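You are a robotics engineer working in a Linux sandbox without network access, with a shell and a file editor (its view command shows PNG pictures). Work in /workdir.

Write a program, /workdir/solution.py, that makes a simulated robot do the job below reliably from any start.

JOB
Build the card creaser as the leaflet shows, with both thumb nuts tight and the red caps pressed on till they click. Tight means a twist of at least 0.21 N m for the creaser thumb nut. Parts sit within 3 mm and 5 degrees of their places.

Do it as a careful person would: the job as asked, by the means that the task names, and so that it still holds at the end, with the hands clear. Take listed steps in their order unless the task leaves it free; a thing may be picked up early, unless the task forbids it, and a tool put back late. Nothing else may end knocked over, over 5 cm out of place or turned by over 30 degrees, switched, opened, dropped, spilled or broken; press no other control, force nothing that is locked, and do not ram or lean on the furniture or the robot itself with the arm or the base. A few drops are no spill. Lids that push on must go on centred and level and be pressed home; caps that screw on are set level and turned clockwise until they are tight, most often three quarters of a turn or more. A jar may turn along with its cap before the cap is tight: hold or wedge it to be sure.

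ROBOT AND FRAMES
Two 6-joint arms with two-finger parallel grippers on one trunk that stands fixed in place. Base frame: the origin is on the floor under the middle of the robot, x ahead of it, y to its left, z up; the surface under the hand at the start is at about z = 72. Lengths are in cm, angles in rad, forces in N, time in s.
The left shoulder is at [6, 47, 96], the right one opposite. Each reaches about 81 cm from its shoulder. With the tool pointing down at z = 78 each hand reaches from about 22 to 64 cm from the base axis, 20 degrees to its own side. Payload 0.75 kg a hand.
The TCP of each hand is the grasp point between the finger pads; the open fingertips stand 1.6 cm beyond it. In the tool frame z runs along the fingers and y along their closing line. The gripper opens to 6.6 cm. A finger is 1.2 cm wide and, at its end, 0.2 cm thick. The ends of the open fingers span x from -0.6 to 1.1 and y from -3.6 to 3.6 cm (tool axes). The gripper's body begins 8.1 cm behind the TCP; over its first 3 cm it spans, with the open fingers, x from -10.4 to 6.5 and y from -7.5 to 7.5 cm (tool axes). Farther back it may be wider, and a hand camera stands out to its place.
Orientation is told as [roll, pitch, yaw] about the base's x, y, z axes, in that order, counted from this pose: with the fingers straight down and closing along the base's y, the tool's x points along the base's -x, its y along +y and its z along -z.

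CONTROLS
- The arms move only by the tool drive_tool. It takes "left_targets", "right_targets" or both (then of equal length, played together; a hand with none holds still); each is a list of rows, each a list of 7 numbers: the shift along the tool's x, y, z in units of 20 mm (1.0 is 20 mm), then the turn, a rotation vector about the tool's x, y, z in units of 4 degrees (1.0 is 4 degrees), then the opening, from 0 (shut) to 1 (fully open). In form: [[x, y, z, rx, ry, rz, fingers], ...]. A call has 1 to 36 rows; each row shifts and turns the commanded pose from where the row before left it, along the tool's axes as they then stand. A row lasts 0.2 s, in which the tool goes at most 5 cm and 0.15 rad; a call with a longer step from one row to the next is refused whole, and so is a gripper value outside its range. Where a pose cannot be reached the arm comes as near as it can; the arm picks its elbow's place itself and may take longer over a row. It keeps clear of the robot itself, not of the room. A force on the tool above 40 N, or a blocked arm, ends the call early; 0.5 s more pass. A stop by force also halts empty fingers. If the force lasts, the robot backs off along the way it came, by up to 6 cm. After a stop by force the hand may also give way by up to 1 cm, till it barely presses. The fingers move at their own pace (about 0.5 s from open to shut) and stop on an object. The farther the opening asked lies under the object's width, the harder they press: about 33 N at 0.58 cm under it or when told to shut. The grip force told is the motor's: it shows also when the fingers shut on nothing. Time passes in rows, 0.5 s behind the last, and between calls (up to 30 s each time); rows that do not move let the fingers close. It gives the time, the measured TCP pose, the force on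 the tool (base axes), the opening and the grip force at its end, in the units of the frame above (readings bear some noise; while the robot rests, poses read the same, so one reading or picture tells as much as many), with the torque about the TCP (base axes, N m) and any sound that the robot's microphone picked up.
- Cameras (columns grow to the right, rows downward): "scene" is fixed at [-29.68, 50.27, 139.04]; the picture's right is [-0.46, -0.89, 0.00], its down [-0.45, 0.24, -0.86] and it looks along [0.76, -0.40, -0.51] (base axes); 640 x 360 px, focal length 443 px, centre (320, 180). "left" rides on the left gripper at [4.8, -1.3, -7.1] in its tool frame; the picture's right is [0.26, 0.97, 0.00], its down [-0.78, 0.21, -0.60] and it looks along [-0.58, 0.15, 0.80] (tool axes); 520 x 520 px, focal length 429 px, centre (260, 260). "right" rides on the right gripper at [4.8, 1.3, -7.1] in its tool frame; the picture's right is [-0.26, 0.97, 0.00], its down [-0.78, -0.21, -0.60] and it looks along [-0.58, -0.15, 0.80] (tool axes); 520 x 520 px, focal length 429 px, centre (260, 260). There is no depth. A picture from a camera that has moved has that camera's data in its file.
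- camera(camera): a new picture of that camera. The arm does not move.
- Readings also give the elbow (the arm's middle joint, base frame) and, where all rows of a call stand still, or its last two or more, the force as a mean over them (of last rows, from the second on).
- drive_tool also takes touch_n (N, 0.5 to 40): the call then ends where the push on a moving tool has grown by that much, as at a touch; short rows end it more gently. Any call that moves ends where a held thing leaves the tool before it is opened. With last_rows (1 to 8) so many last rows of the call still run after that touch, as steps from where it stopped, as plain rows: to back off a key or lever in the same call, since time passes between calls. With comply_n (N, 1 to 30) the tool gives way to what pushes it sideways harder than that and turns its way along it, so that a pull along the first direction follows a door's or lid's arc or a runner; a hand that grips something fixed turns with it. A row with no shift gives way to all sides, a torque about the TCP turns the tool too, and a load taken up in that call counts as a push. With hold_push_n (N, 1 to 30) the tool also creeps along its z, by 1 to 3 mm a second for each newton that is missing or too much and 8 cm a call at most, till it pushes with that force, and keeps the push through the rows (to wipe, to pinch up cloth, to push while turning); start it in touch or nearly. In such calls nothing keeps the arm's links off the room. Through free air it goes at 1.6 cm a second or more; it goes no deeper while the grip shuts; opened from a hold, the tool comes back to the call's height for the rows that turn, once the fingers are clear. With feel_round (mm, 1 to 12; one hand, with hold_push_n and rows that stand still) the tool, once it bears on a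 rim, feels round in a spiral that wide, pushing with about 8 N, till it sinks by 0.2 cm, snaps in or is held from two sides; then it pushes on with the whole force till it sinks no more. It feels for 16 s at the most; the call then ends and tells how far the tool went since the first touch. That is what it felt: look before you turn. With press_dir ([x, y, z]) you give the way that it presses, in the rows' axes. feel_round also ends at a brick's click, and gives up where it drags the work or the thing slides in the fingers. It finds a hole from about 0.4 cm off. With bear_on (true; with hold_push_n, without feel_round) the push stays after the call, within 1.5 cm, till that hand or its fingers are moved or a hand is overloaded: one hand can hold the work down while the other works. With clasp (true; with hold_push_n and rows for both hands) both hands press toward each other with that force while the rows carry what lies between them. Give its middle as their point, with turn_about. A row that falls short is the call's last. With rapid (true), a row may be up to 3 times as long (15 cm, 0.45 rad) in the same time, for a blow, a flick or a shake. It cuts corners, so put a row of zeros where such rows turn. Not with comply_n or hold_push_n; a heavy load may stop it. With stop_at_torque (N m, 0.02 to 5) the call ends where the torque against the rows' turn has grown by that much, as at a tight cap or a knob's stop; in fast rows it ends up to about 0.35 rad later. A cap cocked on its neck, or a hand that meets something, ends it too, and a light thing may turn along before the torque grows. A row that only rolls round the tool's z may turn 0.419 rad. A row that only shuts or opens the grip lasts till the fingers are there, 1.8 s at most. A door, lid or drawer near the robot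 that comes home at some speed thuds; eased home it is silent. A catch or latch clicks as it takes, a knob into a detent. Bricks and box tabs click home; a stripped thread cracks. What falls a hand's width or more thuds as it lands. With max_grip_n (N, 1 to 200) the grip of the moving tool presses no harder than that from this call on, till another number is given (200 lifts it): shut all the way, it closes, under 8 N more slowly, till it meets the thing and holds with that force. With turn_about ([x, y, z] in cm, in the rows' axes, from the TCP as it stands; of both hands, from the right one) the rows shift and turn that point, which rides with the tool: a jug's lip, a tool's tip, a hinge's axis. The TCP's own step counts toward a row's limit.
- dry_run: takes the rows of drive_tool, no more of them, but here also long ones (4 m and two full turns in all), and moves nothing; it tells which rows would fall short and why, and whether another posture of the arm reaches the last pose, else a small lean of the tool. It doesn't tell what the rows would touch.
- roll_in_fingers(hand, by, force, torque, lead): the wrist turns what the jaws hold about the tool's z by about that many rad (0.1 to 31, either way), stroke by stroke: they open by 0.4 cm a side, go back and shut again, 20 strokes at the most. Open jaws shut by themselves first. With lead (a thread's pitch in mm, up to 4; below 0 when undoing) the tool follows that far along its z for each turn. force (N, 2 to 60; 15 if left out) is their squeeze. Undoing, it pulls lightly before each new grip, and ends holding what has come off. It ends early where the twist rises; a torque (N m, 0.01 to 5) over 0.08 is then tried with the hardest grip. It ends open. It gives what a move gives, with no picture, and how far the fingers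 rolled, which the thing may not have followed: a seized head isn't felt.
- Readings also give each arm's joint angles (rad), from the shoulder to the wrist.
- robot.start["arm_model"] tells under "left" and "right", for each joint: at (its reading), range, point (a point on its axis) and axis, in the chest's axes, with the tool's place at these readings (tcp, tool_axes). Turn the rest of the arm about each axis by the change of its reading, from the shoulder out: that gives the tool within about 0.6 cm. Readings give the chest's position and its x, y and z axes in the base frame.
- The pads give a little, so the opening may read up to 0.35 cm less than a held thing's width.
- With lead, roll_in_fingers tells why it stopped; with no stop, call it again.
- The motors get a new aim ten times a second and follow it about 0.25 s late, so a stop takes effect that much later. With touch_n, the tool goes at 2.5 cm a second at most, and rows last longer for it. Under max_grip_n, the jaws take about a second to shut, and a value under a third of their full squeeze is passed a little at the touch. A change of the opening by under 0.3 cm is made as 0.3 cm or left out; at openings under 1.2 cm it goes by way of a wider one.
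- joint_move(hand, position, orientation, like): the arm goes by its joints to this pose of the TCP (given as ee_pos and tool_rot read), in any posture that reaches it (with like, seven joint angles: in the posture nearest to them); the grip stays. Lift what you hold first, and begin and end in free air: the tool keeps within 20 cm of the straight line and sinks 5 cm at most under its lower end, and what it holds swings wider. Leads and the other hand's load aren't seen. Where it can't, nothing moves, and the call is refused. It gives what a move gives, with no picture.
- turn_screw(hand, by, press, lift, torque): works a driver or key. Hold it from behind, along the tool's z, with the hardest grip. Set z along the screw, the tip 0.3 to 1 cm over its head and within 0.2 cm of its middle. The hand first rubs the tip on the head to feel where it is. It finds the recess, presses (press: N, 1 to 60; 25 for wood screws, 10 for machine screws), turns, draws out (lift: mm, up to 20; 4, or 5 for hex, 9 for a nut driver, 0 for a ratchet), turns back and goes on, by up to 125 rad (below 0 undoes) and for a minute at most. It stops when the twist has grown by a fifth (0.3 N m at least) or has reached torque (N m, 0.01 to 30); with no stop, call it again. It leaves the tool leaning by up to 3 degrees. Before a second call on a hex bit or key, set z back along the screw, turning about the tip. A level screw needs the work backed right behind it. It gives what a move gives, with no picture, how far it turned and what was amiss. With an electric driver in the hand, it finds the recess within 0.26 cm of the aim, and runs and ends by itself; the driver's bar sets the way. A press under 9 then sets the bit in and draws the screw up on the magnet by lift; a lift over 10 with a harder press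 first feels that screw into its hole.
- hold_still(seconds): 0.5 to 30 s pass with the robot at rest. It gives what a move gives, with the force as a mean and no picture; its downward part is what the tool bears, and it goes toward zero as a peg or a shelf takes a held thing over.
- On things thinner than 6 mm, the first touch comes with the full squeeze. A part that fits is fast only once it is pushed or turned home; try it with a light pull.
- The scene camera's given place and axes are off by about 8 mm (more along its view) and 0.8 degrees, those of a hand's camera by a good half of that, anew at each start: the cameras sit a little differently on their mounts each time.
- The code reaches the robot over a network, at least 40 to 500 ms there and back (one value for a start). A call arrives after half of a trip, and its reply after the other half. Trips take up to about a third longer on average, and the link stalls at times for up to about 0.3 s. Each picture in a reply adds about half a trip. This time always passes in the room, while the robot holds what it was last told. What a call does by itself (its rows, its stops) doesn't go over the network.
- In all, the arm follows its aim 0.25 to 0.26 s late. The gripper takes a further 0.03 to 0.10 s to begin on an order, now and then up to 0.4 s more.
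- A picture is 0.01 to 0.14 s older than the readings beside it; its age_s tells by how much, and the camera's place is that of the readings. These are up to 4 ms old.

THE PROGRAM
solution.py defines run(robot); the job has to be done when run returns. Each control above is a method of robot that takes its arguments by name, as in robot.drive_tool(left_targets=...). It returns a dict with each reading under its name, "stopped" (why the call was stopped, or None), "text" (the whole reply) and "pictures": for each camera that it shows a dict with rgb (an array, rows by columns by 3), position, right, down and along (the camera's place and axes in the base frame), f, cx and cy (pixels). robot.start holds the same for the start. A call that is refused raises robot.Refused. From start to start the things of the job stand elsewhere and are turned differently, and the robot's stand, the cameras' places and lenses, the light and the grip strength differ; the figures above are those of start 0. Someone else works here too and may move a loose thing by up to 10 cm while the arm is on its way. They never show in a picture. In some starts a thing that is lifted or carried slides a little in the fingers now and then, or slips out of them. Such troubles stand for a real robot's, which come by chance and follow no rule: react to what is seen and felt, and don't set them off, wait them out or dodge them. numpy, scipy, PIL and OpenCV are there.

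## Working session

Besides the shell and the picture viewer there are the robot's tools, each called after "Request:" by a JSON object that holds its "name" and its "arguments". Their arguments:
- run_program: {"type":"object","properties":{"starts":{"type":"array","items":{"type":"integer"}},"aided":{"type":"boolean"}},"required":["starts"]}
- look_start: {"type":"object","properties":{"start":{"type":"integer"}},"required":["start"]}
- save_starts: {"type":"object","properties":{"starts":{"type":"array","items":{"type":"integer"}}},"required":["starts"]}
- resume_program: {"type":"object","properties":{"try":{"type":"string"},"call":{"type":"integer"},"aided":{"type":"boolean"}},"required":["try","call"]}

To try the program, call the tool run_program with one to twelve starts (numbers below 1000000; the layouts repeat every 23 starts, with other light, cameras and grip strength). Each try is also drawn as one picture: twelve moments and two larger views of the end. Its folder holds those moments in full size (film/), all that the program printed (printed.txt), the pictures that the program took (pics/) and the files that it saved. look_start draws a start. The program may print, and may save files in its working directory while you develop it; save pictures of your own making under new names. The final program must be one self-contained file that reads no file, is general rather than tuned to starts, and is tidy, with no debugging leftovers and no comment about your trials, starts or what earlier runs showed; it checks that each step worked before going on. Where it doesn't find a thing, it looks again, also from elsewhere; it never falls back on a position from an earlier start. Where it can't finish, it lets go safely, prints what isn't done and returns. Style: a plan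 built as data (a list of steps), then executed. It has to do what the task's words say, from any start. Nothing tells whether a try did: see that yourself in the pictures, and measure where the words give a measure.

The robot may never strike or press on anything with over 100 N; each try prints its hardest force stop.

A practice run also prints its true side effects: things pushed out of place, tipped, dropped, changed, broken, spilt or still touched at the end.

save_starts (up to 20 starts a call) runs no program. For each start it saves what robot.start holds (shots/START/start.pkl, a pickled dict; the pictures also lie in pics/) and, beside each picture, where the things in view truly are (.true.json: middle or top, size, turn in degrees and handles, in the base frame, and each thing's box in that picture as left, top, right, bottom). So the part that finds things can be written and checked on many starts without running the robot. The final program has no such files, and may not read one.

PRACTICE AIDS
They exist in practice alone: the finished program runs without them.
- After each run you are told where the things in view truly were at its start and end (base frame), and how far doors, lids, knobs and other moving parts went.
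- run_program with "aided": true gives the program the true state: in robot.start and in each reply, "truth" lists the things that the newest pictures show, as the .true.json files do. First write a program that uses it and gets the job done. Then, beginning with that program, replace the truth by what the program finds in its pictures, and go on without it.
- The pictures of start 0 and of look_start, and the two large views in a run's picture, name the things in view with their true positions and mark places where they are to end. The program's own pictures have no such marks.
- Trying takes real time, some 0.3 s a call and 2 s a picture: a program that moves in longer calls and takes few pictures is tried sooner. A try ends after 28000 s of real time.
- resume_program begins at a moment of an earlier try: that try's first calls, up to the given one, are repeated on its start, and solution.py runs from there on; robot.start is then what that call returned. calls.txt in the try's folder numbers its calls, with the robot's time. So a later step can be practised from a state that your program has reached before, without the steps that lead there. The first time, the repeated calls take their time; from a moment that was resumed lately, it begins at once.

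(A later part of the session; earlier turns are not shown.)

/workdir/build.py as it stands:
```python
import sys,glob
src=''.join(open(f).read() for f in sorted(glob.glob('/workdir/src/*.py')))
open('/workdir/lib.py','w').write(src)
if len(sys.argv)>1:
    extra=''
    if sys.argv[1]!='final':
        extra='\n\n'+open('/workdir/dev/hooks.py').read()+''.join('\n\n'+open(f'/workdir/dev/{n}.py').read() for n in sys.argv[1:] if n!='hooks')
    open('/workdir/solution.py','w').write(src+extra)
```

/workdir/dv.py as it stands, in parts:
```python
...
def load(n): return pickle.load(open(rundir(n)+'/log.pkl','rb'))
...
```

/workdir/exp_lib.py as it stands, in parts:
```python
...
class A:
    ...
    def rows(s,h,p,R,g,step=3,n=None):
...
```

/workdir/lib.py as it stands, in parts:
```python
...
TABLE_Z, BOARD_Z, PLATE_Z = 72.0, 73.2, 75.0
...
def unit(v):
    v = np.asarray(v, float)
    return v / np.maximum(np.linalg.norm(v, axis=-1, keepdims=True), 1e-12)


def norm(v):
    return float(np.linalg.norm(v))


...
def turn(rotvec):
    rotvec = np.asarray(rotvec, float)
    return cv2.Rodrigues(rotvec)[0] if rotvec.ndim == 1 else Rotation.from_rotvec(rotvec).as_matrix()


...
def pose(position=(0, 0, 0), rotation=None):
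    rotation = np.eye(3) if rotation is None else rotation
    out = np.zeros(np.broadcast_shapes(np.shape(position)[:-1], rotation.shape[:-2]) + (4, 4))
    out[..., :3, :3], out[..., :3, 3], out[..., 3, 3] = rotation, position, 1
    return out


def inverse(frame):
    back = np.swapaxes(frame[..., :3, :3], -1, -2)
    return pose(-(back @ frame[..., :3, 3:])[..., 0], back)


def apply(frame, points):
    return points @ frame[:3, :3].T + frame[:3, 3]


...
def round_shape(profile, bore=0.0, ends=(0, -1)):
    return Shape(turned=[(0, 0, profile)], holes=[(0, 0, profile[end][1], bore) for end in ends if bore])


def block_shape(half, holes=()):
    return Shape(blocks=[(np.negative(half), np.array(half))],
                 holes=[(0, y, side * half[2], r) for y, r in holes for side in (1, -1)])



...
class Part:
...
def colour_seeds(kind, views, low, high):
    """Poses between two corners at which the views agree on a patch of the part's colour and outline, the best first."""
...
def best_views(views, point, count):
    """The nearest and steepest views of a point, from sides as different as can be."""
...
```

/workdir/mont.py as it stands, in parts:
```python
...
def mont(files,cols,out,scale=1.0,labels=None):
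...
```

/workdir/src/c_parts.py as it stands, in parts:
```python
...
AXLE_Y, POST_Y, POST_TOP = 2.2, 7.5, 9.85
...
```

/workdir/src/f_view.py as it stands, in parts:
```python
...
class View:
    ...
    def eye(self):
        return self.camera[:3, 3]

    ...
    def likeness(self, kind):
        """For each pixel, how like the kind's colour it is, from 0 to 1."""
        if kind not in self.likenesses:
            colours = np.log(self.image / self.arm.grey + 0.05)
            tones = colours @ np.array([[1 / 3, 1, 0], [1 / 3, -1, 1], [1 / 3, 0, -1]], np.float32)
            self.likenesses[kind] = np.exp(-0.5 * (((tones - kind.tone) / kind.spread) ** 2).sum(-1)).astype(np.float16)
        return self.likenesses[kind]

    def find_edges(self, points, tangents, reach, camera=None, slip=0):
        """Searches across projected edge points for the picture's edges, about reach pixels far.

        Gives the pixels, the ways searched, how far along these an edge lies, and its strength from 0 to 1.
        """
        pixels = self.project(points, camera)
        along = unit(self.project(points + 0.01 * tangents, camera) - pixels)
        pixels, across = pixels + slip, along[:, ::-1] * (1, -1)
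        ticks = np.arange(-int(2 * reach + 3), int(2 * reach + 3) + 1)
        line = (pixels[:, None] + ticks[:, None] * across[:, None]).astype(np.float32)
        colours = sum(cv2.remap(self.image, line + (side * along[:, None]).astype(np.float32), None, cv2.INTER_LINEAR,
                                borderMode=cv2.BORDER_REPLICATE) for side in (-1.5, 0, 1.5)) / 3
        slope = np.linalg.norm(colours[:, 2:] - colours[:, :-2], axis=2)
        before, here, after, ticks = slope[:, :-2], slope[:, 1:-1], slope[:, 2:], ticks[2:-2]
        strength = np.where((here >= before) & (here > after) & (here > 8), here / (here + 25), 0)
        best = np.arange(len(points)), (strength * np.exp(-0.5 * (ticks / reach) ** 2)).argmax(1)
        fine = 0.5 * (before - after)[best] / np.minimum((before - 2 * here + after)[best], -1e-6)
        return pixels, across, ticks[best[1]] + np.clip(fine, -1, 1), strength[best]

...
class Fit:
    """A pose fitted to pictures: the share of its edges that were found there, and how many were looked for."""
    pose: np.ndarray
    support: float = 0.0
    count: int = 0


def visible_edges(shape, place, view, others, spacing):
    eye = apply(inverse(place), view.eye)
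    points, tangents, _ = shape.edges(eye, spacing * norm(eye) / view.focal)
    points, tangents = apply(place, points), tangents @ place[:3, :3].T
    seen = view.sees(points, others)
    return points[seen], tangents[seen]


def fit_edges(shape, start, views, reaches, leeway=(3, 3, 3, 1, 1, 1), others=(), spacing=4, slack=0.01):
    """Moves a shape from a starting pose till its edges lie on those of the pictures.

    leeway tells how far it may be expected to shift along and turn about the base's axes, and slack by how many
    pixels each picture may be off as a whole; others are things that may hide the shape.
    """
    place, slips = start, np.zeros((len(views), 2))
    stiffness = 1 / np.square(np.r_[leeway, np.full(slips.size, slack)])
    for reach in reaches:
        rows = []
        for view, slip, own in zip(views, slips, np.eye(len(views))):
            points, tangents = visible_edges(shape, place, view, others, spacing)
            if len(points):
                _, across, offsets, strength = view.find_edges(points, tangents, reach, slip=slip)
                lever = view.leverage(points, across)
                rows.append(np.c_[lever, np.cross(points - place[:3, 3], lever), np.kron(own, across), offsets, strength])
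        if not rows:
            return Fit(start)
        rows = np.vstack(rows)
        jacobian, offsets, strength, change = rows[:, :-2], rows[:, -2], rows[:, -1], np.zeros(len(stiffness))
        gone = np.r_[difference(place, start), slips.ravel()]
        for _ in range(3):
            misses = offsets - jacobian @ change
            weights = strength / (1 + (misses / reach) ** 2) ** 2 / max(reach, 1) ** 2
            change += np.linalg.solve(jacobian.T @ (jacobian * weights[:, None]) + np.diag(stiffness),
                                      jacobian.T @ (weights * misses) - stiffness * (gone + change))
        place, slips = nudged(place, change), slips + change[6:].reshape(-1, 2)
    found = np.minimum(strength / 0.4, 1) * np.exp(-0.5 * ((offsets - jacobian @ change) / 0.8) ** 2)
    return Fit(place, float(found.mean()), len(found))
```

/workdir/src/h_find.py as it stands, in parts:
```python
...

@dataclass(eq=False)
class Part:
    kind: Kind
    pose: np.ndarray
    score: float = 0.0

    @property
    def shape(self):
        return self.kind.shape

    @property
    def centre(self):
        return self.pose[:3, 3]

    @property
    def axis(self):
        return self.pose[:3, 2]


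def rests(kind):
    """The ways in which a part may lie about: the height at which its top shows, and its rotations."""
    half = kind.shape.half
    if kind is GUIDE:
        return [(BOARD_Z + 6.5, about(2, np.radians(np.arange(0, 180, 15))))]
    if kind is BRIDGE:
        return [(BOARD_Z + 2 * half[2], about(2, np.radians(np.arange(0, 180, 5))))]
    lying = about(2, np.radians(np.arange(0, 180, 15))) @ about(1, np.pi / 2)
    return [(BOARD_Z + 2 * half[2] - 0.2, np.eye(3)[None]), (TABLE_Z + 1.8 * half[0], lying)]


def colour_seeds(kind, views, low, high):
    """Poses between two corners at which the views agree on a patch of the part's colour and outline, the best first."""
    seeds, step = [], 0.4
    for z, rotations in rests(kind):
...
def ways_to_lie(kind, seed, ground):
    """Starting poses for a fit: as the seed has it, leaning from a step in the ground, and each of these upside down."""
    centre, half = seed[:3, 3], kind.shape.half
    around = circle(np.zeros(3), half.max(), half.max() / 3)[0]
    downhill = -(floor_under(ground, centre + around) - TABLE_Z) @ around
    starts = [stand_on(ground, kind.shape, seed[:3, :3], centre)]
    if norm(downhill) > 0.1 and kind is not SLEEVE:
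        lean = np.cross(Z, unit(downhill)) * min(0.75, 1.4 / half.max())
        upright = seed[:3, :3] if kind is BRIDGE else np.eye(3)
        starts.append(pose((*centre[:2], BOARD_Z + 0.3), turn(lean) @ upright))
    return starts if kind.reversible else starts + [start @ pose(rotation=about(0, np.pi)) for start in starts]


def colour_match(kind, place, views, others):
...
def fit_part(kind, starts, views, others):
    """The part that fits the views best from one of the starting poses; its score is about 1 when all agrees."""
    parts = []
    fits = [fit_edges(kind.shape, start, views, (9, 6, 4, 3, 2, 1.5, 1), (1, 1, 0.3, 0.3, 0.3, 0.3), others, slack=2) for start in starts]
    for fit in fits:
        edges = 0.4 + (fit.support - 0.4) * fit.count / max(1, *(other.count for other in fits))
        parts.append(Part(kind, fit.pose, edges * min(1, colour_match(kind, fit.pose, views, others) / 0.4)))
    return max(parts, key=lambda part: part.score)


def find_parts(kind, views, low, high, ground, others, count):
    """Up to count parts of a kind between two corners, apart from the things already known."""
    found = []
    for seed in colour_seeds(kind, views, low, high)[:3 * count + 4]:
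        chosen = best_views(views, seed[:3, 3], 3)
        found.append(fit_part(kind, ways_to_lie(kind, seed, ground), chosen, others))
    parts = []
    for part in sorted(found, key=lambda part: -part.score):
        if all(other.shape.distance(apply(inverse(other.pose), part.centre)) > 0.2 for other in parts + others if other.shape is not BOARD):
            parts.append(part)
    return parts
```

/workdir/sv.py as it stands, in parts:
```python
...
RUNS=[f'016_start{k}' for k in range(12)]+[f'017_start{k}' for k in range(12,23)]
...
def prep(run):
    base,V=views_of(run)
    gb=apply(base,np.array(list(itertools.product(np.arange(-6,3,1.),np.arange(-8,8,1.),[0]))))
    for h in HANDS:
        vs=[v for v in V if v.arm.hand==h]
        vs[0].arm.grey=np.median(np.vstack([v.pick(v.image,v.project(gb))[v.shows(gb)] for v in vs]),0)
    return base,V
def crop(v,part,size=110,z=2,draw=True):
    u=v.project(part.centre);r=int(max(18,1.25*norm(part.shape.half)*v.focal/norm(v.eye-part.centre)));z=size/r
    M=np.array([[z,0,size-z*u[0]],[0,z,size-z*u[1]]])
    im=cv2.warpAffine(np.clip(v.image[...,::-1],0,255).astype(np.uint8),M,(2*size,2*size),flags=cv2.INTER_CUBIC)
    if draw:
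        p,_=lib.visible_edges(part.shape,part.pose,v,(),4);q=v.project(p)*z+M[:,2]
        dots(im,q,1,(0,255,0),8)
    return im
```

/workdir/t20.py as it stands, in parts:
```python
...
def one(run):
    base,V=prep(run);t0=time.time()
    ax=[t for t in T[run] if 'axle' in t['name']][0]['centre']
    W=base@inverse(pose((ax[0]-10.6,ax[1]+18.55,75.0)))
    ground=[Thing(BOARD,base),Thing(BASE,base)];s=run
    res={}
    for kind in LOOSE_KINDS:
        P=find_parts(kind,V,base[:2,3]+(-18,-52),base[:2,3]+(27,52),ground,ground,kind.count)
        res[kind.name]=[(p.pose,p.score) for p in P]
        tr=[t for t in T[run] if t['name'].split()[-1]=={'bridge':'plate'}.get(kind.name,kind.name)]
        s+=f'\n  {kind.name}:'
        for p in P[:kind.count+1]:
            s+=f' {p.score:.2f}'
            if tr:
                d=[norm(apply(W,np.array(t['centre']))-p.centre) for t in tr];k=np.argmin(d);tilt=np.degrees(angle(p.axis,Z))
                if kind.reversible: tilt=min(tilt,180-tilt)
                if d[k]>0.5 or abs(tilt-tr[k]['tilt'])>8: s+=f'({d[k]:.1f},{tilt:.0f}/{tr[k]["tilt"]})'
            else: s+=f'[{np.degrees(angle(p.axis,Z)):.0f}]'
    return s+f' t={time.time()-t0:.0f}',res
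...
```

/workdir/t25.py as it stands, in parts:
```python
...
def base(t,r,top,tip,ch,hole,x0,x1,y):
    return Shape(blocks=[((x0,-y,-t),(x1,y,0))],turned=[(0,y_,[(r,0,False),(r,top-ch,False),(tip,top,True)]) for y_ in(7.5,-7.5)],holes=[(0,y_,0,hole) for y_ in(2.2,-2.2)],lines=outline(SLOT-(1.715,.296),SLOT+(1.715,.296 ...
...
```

View /workdir/v/a.png

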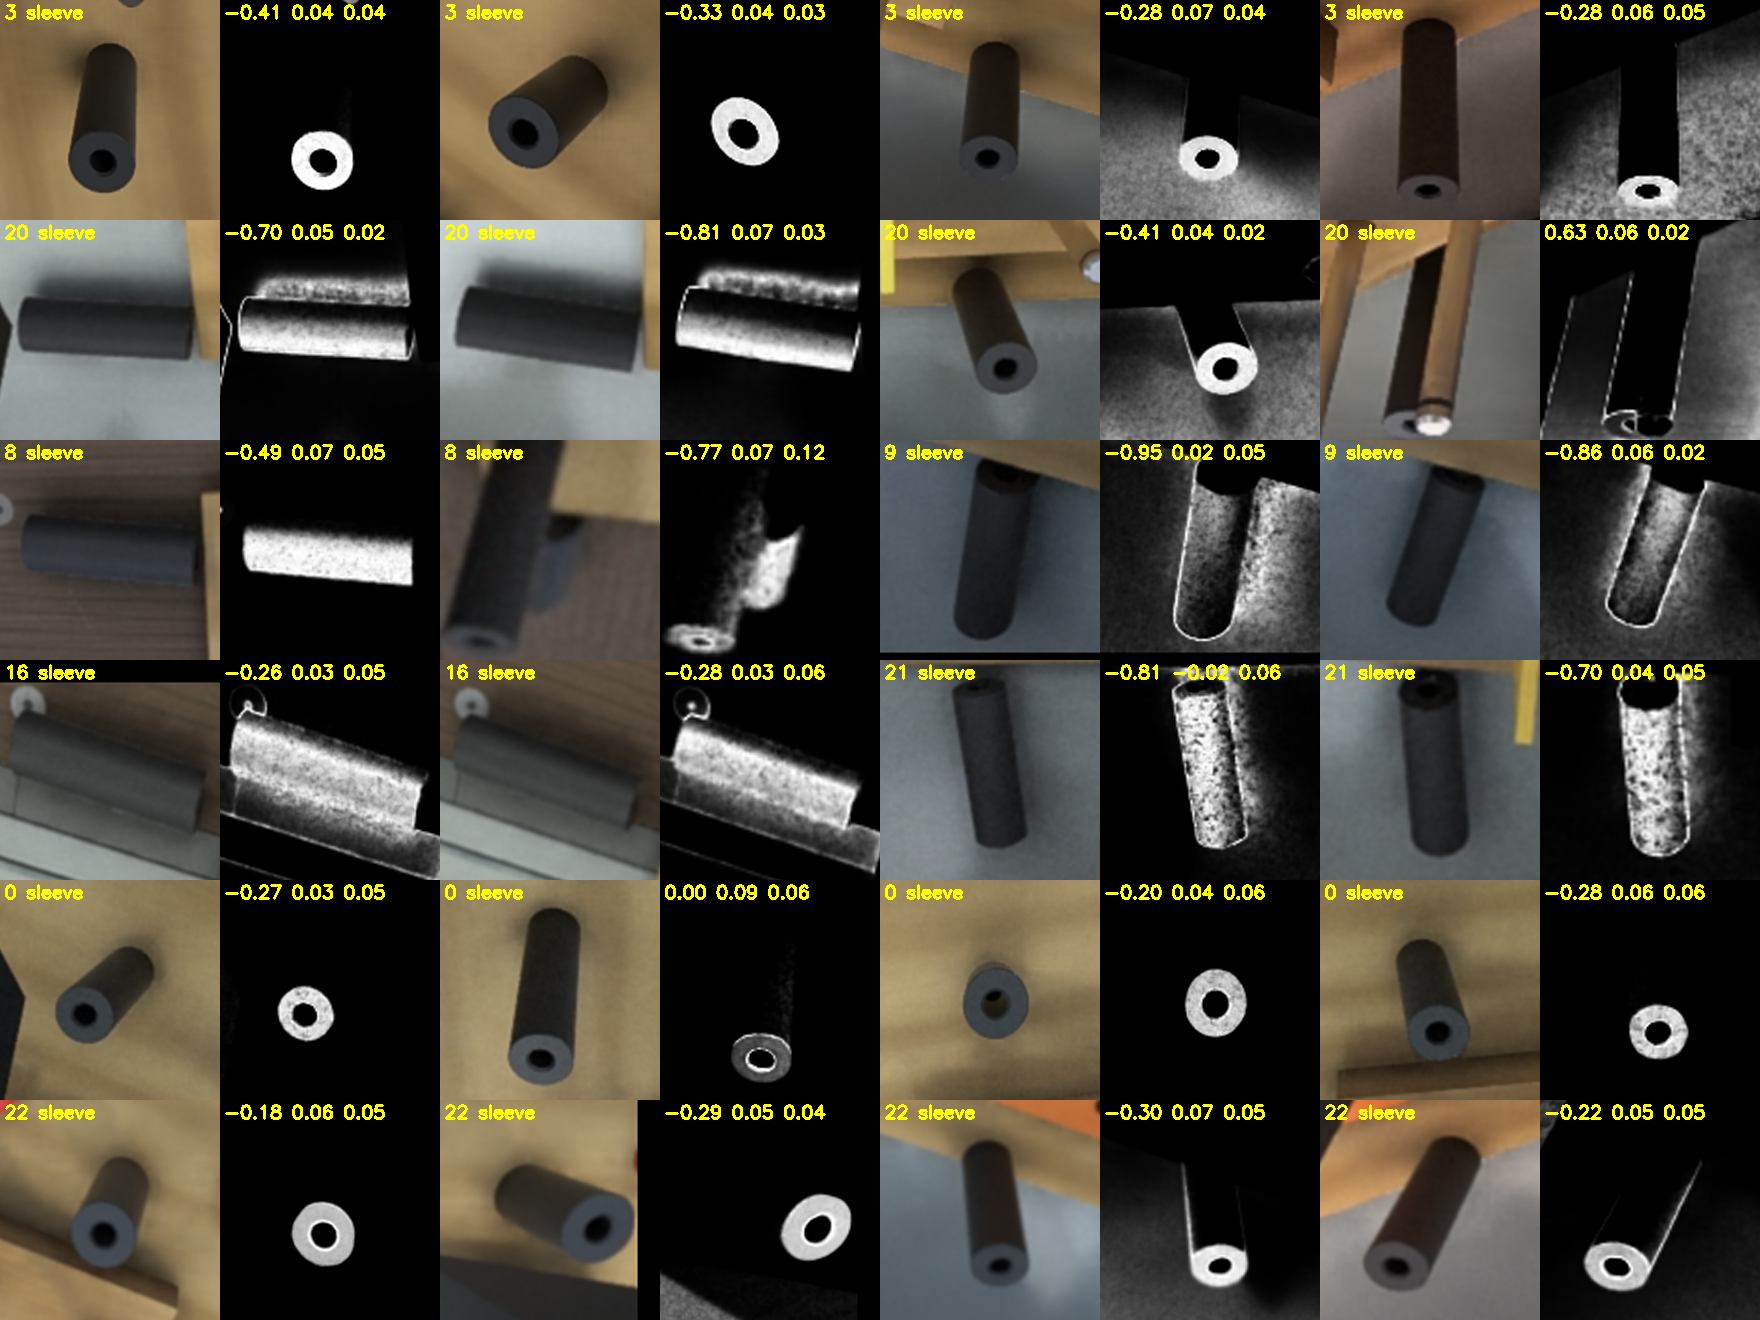

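```bash
cd /workdir; python3 - <<'E'
s=open('src/c_parts.py').read()
s=s[:s.index('@dataclass(eq=False)\nclass Kind')]+'''@dataclass(eq=False)
class Kind:
    """A sort of part.

    tones: its colours, each as a middle and a spread in the logs of brightness, red/green and green/blue,
    all counted from the colour of the base
    """
    name: str
    count: int
    shape: Shape
    tones: list
    reversible: bool = True


def sharp(*profile):
    return [(r, z, True) for r, z in profile]


AXLE = Kind("axle", 2, round_shape(sharp((0.5, -5.25), (0.5, 4.56), (0.5, 4.84), (0.5, 5.05), (0.33, 5.25))), [], False)
WHEEL = Kind("wheel", 5, round_shape(sharp((1.32, -0.7), (1.32, -0.49), (2.57, -0.49), (2.57, 0.49), (1.32, 0.49),
                                           (1.32, 0.7)), 0.52), [((-0.1, -0.42, -0.45), (0.6, 0.17, 0.15))])
RING = Kind("ring", 5, round_shape(sharp((1.4, -0.66), (1.4, 0.66)), 0.52), [((0.72, 0.1, 0.12), (0.35, 0.06, 0.06))])
SLEEVE = Kind("sleeve", 2, round_shape(sharp((1.19, -3.52), (1.19, 3.52)), 0.43),
              [((-0.8, 0.05, 0.04), (0.45, 0.06, 0.07)), ((-1.15, 0.22, 0.26), (0.3, 0.09, 0.1))])
BRIDGE = Kind("bridge", 1, block_shape((1.7, 9.2, 0.49), [(-POST_Y, 0.42), (-AXLE_Y, 0.52), (AXLE_Y, 0.52), (POST_Y, 0.42)]),
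              [((-0.05, 0.7, 0.78), (0.5, 0.13, 0.25))])
CAP = Kind("cap", 2, round_shape([(0.97, -0.85, True), (0.97, 0.6, False), (0.9, 0.78, False), (0.72, 0.85, False)], 0.5, (0,)),
           [((-0.2, 1.25, 0.12), (0.5, 0.3, 0.16))], False)
NUT = Kind("nut", 2, round_shape(sharp((0.8, -0.8), (0.8, -0.3), (1.46, -0.3), (1.46, 0.8)), 0.46),
           [((-0.2, 0.36, 1.1), (0.7, 0.13, 0.3))], False)
GUIDE = Kind("guide", 1, block_shape((1.6, 0.25, 4.0)), [((0.1, 0.22, 1.2), (0.6, 0.1, 0.3))])
LOOSE_KINDS = (WHEEL, RING, BRIDGE, CAP, NUT, SLEEVE)
'''
open('src/c_parts.py','w').write(s)
s=open('src/f_view.py').read()
s=s.replace('''            self.likenesses[kind] = np.exp(-0.5 * (((tones - kind.tone) / kind.spread) ** 2).sum(-1)).astype(np.float16)
''','''            apart = np.min([(((tones - middle) / spread) ** 2).sum(-1) for middle, spread in np.float32(kind.tones)], 0)
            self.likenesses[kind] = np.exp(-0.5 * apart).astype(np.float16)
''')
s=s.replace('''        strength = np.where((here >= before) & (here > after) & (here > 8), here / (here + 25), 0)
''','''        faint = 4 + 0.22 * colours.mean((1, 2))[:, None]
        strength = np.where((here >= before) & (here > after) & (here > faint / 3), here / (here + faint), 0)
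''')
open('src/f_view.py','w').write(s)
s=open('src/h_find.py').read()
s=s.replace('BOARD_Z + 2 * half[2] - 0.2','BOARD_Z + 1.4 * half[2]').replace('[:3 * count + 4]','[:2 * count + 8]')
open('src/h_find.py','w').write(s)
s=open('t20.py').read().replace('(-18,-52)','(-17,-52)').replace('d[k]>0.5','d[k]>0.7').replace("for p in P[:kind.count+1]:\n            s+=f' {p.score:.2f}'","for j,p in enumerate(P[:kind.count+1]):\n            s+=f' {p.score:.2f}'[1 if 0 else 0:].replace('0.','.') if j>=kind.count-2 else ''\n            if j==kind.count: continue")
open('t20.py','w').write(s)
E
python3 build.py; export OMP_NUM_THREADS=1 OPENBLAS_NUM_THREADS=1; python3 t20.py | cut -c10-
```

```text
0 | wheel: .83 .83 .22 | ring: .85 .78 .58 | bridge: .71(0.6,5/22) .00 | cap: .73[1] .66[1] .00 | nut: .77[90] .75[54] .34 | sleeve: .90 .89 .34 t=5
1 | wheel: .79 .68 .37 | ring: .81 .75 .47 | bridge: .99 .14 | cap: .73[177] .72[1] .09 | nut: .79[2] .70[90] .26 | sleeve: .91 .83 .32 t=5
2 | wheel: .79 .78 .24 | ring: .90 .77 .33 | bridge: .99 .12 | cap: .74[1] .73[0] | nut: .73(17.0,0/0) .69 .28 | sleeve: .83 .80 .32 t=5
3 | wheel: .81 .77 .24 | ring: .89 .81 .42 | bridge: .98 .20 | cap: .68[175] .66[176] | nut: .74 .63(34.1,25/0) .34 | sleeve: .92 .88 .34 t=5
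4 | wheel: .78 .77 .26 | ring: .89 .88 .35 | bridge: .97 .24 | cap: .95[178] .68[177] | nut: .74[0] .72[1] .49 | sleeve: .90 .51(56.6,15/0) .39 t=5
5 | wheel: .79 .78 .31 | ring: .84 .80 .33 | bridge: .98 .00 | cap: .76[1] .76[2] | nut: .71(18.2,0/49) .53 .40 | sleeve: .91 .81 .44 t=5
6 | wheel: .80 .71 .20 | ring: .91 .90 .55 | bridge: .95 .18 | cap: .77[1] .76[0] .16 | nut: .76[2] .72[0] .28 | sleeve: .88 .83 .29 t=5
7 | wheel: .80 .79 .23 | ring: .79 .78 .40 | bridge: .96 | cap: .68[2] .65[1] | nut: .69[1] .67[1] .28 | sleeve: .49 .36(51.4,83/0) .34 t=5
8 | wheel: .80 .78 .20 | ring: .70 .68 .39 | bridge: .81 | cap: .78[0] .66[176] | nut: .73 .71 .34 | sleeve: .87 .46(89.9,88/0) .34 t=5
9 | wheel: .79 .77 .19 | ring: .84 .80 .44 | bridge: .98 .07 | cap: .72[101] .68[178] | nut: .73[2] .71[1] .24 | sleeve: .84 .83 .43 t=5
10 | wheel: .78 .75 .26 | ring: .91 .89 .40 | bridge: .91 | cap: .68[176] .67[2] | nut: .74(31.4,0/0) .68 .35 | sleeve: .84 .47(44.5,90/0) .40 t=5
11 | wheel: .80 .79 .21 | ring: .83 .77 .49 | bridge: .98 .08 | cap: .68[179] .64[20] | nut: .80 .72 .26 | sleeve: .89 .83 .28 t=5
12 | wheel: .77 .68 .23 | ring: .82 .80 .43 | bridge: .99 .00 | cap: .64[91] .62[176] | nut: .70(36.9,2/0) .69 .36 | sleeve: .92 .78 .48 t=5
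13 | wheel: .79 .78 .24 | ring: .90 .88 .32 | bridge: .97 | cap: .74[1] .67[2] | nut: .72 .71(25.0,1/0) .32 | sleeve: .87 .60 .42 t=5
14 | wheel: .80 .80 .29 | ring: .86 .85 .25 | bridge: .96 | cap: .68[1] .65[177] | nut: .75 .71 .21 | sleeve: .90 .35(55.7,88/0) .32 t=5
15 | wheel: .83 .82 .22 | ring: .89 .80 .33 | bridge: .99 .00 | cap: .68[177] .66[179] | nut: .72 .70(24.4,1/0) .33 | sleeve: .87 .42 .18 t=5
16 | wheel: .80 .76 .36 | ring: .78 .76 .31 | bridge: .90 | cap: .76[1] .70[177] | nut: .72[1] .47[42] .33 | sleeve: .90 .66 .34 t=5
17 | wheel: .77 .76 .28 | ring: .80 .80 .40 | bridge: .94 | cap: .70[176] .66[1] | nut: .74 .71(19.6,2/0) .31 | sleeve: .88 .79 .66 t=5
18 | wheel: .79 .76 .25 | ring: .77 .66 .34 | bridge: .92 | cap: .67[1] .67[3] | nut: .72[1] .46[103] .32 | sleeve: .91 .68 .48 t=5
19 | wheel: .83 .81 .25 | ring: .81 .79 .47 | bridge: .98 | cap: .67[0] .66[176] .19 | nut: .71[0] .71[0] .29 | sleeve: .94 .82 .31 t=5
20 | wheel: .81 .80 .25 | ring: .86 .80 .36 | bridge: .94 | cap: .73[87] .65[175] | nut: .73[0] .71[2] .32 | sleeve: .82 .37(0.9,82/90) .35 t=5
21 | wheel: .79 .78 .24 | ring: .88 .86 .38 | bridge: .95 | cap: .69[1] .67[179] | nut: .73[1] .68[1] .24 | sleeve: .82 .43(5.1,12/90) .30 t=5
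22 | wheel: .79 .76 .19 | ring: .86 .78 .36 | bridge: .99 .24 | cap: .76[0] .74[0] | nut: .73 .70(10.7,1/0) .33 | sleeve: .87 .47(55.6,88/0) .27 t=5
```

```bash
cd /workdir; python3 - <<'E'
s=open('src/h_find.py').read()
s=s.replace('''    return [(BOARD_Z + 1.4 * half[2], np.eye(3)[None]), (TABLE_Z + 1.8 * half[0], lying)]''','''    levels = (0.2, 2 * half[2]) if kind is SLEEVE else (1.5 * half[2],)
    return [(BOARD_Z + level, np.eye(3)[None]) for level in levels] + [(TABLE_Z + 1.5 * half[0], lying)]''')
s=s.replace('''        edges = 0.4 + (fit.support - 0.4) * fit.count / max(1, *(other.count for other in fits))
''','''        edges = fit.support + 0.25 * (fit.hole - 0.6)
''')
s=s.replace('''        lean = np.cross(Z, unit(downhill)) * min(0.75, 1.4 / half.max())
        upright = seed[:3, :3] if kind is BRIDGE else np.eye(3)
        starts.append(pose((*centre[:2], BOARD_Z + 0.3), turn(lean) @ upright))
''','''        upright = seed[:3, :3] if kind is BRIDGE else np.eye(3)
        for lean in {BRIDGE: (0.15, 0.35), WHEEL: (0.45,)}.get(kind, (0.6, 1.0)):
            tilted = turn(np.cross(Z, unit(downhill)) * lean) @ upright
            starts.append(pose((*centre[:2], BOARD_Z + 0.3), tilted))
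''')
s=s.replace('''    parts = []
    fits = [fit_edges(kind.shape, start, views, (9, 6, 4, 3, 2, 1.5, 1), (1, 1, 0.3, 0.3, 0.3, 0.3), others, slack=2) for start in starts]
    for fit in fits:
''','''    parts = []
    for start in starts:
        fit = fit_edges(kind.shape, start, views, (12, 9, 6, 4, 3, 2, 1.5, 1), (1, 1, 0.3, 0.3, 0.3, 0.3), others, slack=2)
''').replace('[:2 * count + 8]','[:2 * count + 12]')
open('src/h_find.py','w').write(s)
s=open('src/f_view.py').read()
s=s.replace('''    """A pose fitted to pictures: the share of its edges that were found there, and how many were looked for."""
    pose: np.ndarray
    support: float = 0.0
    count: int = 0
''','''    """A pose fitted to pictures: the share of all edge points, and of those round holes, found there; and their number."""
    pose: np.ndarray
    support: float = 0.0
    hole: float = 0.0
    count: int = 0
''')
s=s.replace('points, tangents, _ = shape.edges','points, tangents, holes = shape.edges').replace('return points[seen], tangents[seen]\n','return points[seen], tangents[seen], holes[seen]\n')
s=s.replace('points, tangents = visible_edges','points, tangents, holes = visible_edges')
s=s.replace('''                rows.append(np.c_[lever, np.cross(points - place[:3, 3], lever), np.kron(own, across), offsets, strength])''','''                rows.append(np.c_[lever, np.cross(points - place[:3, 3], lever), np.kron(own, across),
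                                  offsets, strength, holes])''')
s=s.replace('''        jacobian, offsets, strength, change = rows[:, :-2], rows[:, -2], rows[:, -1], np.zeros(len(stiffness))''','''        jacobian, (offsets, strength, holes), change = rows[:, :-3], rows[:, -3:].T, np.zeros(len(stiffness))''')
s=s.replace("Fit(place, float(found.mean()), len(found))","Fit(place, float(found.mean()), float((found @ holes + 1.8) / (holes.sum() + 3)), len(found))")
open('src/f_view.py','w').write(s)
for f in('dv.py','sv.py'):
    s=open(f).read().replace('p,_=lib.visible','p,*_=lib.visible');open(f,'w').write(s)
E
python3 build.py; export OMP_NUM_THREADS=1 OPENBLAS_NUM_THREADS=1; python3 t20.py | cut -c10-
```

```text
0 | wheel: .87 .83 .16 | ring: .96 .78 .62 | bridge: 1.06 .00 | cap: .97[1] .90[1] .07 | nut: .90[54] .73[90] .23 | sleeve: .93 .91 .26 t=7
1 | wheel: .83 .72 .08 | ring: .93 .79 .49 | bridge: 1.08 .00 | cap: .99[0] .91[1] .06 | nut: .95[2] .71[90] .20 | sleeve: .99 .80 .15 t=7
2 | wheel: .84 .75 .19 | ring: .96 .80 .33 | bridge: 1.09 .14 | cap: .94[0] .94[1] | nut: .92(17.0,0/0) .88 .27 | sleeve: .87 .84 .25 t=7
3 | wheel: .87 .83 .09 | ring: .97 .92 .51 | bridge: 1.07 .28 | cap: .99[1] .92[1] | nut: .96 .66(34.1,25/0) .30 | sleeve: .92 .39(42.9,90/0) .21 t=7
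4 | wheel: .83 .82 .29 | ring: .96 .96 .28 | bridge: 1.06 .06 | cap: 1.02[178] .97[0] | nut: .96[1] .90[1] .60 | sleeve: .94 .86 .33 t=6
5 | wheel: .83 .80 .19 | ring: .91 .78 .62 | bridge: 1.08 .00 | cap: .97[1] .95[2] | nut: .89(18.2,0/49) .61 .40 | sleeve: .93 .92 .40 t=7
6 | wheel: .86 .69 .20 | ring: .98 .96 .35 | bridge: 1.04 .22 | cap: .98[0] .97[1] .17 | nut: .98[2] .93[0] .26 | sleeve: .90 .89 .76 t=7
7 | wheel: .86 .84 .17 | ring: .85 .77 .37 | bridge: 1.04 | cap: .93[2] .80[1] | nut: .88[1] .82[1] .21 | sleeve: .89 .88 .74 t=6
8 | wheel: .85 .84 .13 | ring: .76 .74 .43 | bridge: .91 | cap: .98[0] .98[1] | nut: .93 .90 .29 | sleeve: .91 .72(92.3,25/0) .40 t=6
9 | wheel: .84 .82 .14 | ring: .97 .95 .57 | bridge: 1.07 .03 | cap: .97[2] .91[102] | nut: .92[2] .87[0] .19 | sleeve: .89 .78 .45 t=6
10 | wheel: .85 .80 .13 | ring: .95 .95 .46 | bridge: .98 | cap: .97[1] .93[2] | nut: .91(31.4,0/0) .82 .40 | sleeve: .91 .77(51.0,26/0) .42 t=6
11 | wheel: .84 .84 .19 | ring: .90 .80 .52 | bridge: 1.07 -.00 | cap: .93[102] .89[2] | nut: .92 .76 .14 | sleeve: .93 .81 .15 t=6
12 | wheel: .82 .73 .27 | ring: .98 .85 .56 | bridge: 1.08 .00 | cap: .89[2] .73[86] | nut: .87 .87(36.9,2/0) .19 | sleeve: .98 .83 .51 t=6
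13 | wheel: .85 .79 .18 | ring: .97 .96 .37 | bridge: 1.06 | cap: .97[1] .90[6] | nut: .93 .93(25.0,1/0) .17 | sleeve: .91 .91 .43 t=6
14 | wheel: .84 .83 .22 | ring: .93 .91 .22 | bridge: 1.05 | cap: .98[1] .90[2] | nut: .91 .91 .21 | sleeve: .97 .84 .31 t=6
15 | wheel: .86 .86 .18 | ring: .94 .84 .43 | bridge: 1.08 -.00 | cap: .99[1] .94[8] | nut: .91 .86(24.4,1/0) .22 | sleeve: .94 .93 .14 t=6
16 | wheel: .85 .82 .28 | ring: .91 .73 .44 | bridge: .99 | cap: .99[0] .95[1] | nut: .86[1] .65[61] .29 | sleeve: .93 .66 .32 t=7
17 | wheel: .83 .78 .11 | ring: .85 .81 .36 | bridge: 1.02 | cap: .99[1] .97[1] | nut: .92 .91(19.6,2/0) .26 | sleeve: .89 .83 .82 t=6
18 | wheel: .83 .81 .18 | ring: .79 .71 .26 | bridge: .99 | cap: .88[0] .87[3] | nut: .94[1] .70[56] .27 | sleeve: .99 .51(59.7,86/0) .43 t=7
19 | wheel: .88 .87 .23 | ring: .84 .77 .55 | bridge: 1.07 | cap: .94[2] .91[0] .09 | nut: .90[0] .87[0] .26 | sleeve: .99 .90 .76 t=6
20 | wheel: .87 .85 .23 | ring: .94 .86 .45 | bridge: 1.03 | cap: .95[1] .85[87] | nut: .95[0] .91[2] .33 | sleeve: .75(1.4,1/0) .71 .30 t=6
21 | wheel: .84 .84 .19 | ring: .93 .92 .37 | bridge: 1.03 | cap: .97[1] .93[1] | nut: .95[1] .84[1] .21 | sleeve: .98 .81 .28 t=6
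22 | wheel: .83 .81 .14 | ring: .97 .80 .34 | bridge: 1.08 .00 | cap: .97[0] .95[0] | nut: .86 .84(10.7,1/0) .31 | sleeve: .97 .92 .26 t=6
```

```bash
cd /workdir; cat > t26.py <<'E'
from sv import *
import pickle
R=pickle.load(open('found.pkl','rb'));T=pickle.load(open('truth.pkl','rb'));K={k.name:k for k in LOOSE_KINDS}
ims=[];labs=[]
for k,n,j in [(6,'sleeve',2),(7,'sleeve',2),(8,'sleeve',1),(10,'sleeve',1),(17,'sleeve',2),(20,'sleeve',0),(0,'ring',5),(4,'nut',2),(3,'nut',1),(5,'nut',1),(16,'nut',1),(18,'nut',1)]:
    run=RUNS[k];base,V=prep(run);p,s=R[run][n][j];p=Part(K[n],p)
    vs=best_views(V,p.centre,2)
    for v in (vs*2)[:2]: ims.append(crop(v,p));labs.append(f'{k} {(p.centre-base[:3,3]).round()}')
mont(ims,8,'v/a.png',labels=labs)
for k in (3,8,10,18):
    run=RUNS[k];base,V=prep(run)
    ax=[t for t in T[run] if 'axle' in t['name']][0]['centre'];W=base@inverse(pose((ax[0]-10.6,ax[1]+18.55,75)))
    S=colour_seeds(SLEEVE,V,base[:2,3]+(-17,-52),base[:2,3]+(27,52))
    for t in T[run]:
        if 'sleeve' in t['name']:
            c=apply(W,np.array(t['centre']));d=[norm((s[:3,3]-c)[:2]) for s in S]
            print(k,(c-base[:3,3]).round(1),len(S),[(j,round(d[j],1),round(S[j][2,3],1)) for j in range(len(S)) if d[j]<2.5])
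E
python3 t26.py
```

```text
3 [ -2.7 -15.1   1.8] 152 [(3, 0.4, np.float64(80.2)), (30, 0.5, np.float64(73.4)), (59, 2.2, np.float64(73.8))]
3 [ 15.7 -12.7   1.8] 152 [(43, 1.8, np.float64(73.4)), (47, 0.7, np.float64(80.2))]
8 [-10.5 -41.9  -1.9] 96 [(0, 0.6, np.float64(73.8)), (1, 1.2, np.float64(80.2)), (2, 2.2, np.float64(73.4)), (5, 1.9, np.float64(73.4))]
8 [-10.7 -32.3   1.8] 96 [(4, 0.5, np.float64(73.4)), (6, 0.3, np.float64(80.2)), (12, 1.7, np.float64(73.8)), (14, 1.9, np.float64(73.8))]
10 [ 15.9 -21.5   1.8] 87 [(18, 1.3, np.float64(80.2)), (19, 0.9, np.float64(73.4)), (43, 2.2, np.float64(73.8)), (48, 2.0, np.float64(73.8))]
10 [7.7 2.9 1.8] 87 [(3, 0.1, np.float64(73.4)), (15, 0.7, np.float64(80.2)), (23, 2.0, np.float64(73.8))]
18 [10.7 -8.1  1.8] 116 [(0, 0.4, np.float64(73.4)), (27, 0.9, np.float64(80.2))]
18 [ 12.1 -13.    1.8] 116 [(16, 0.7, np.float64(73.4)), (24, 2.4, np.float64(73.8)), (26, 1.9, np.float64(80.2))]
```

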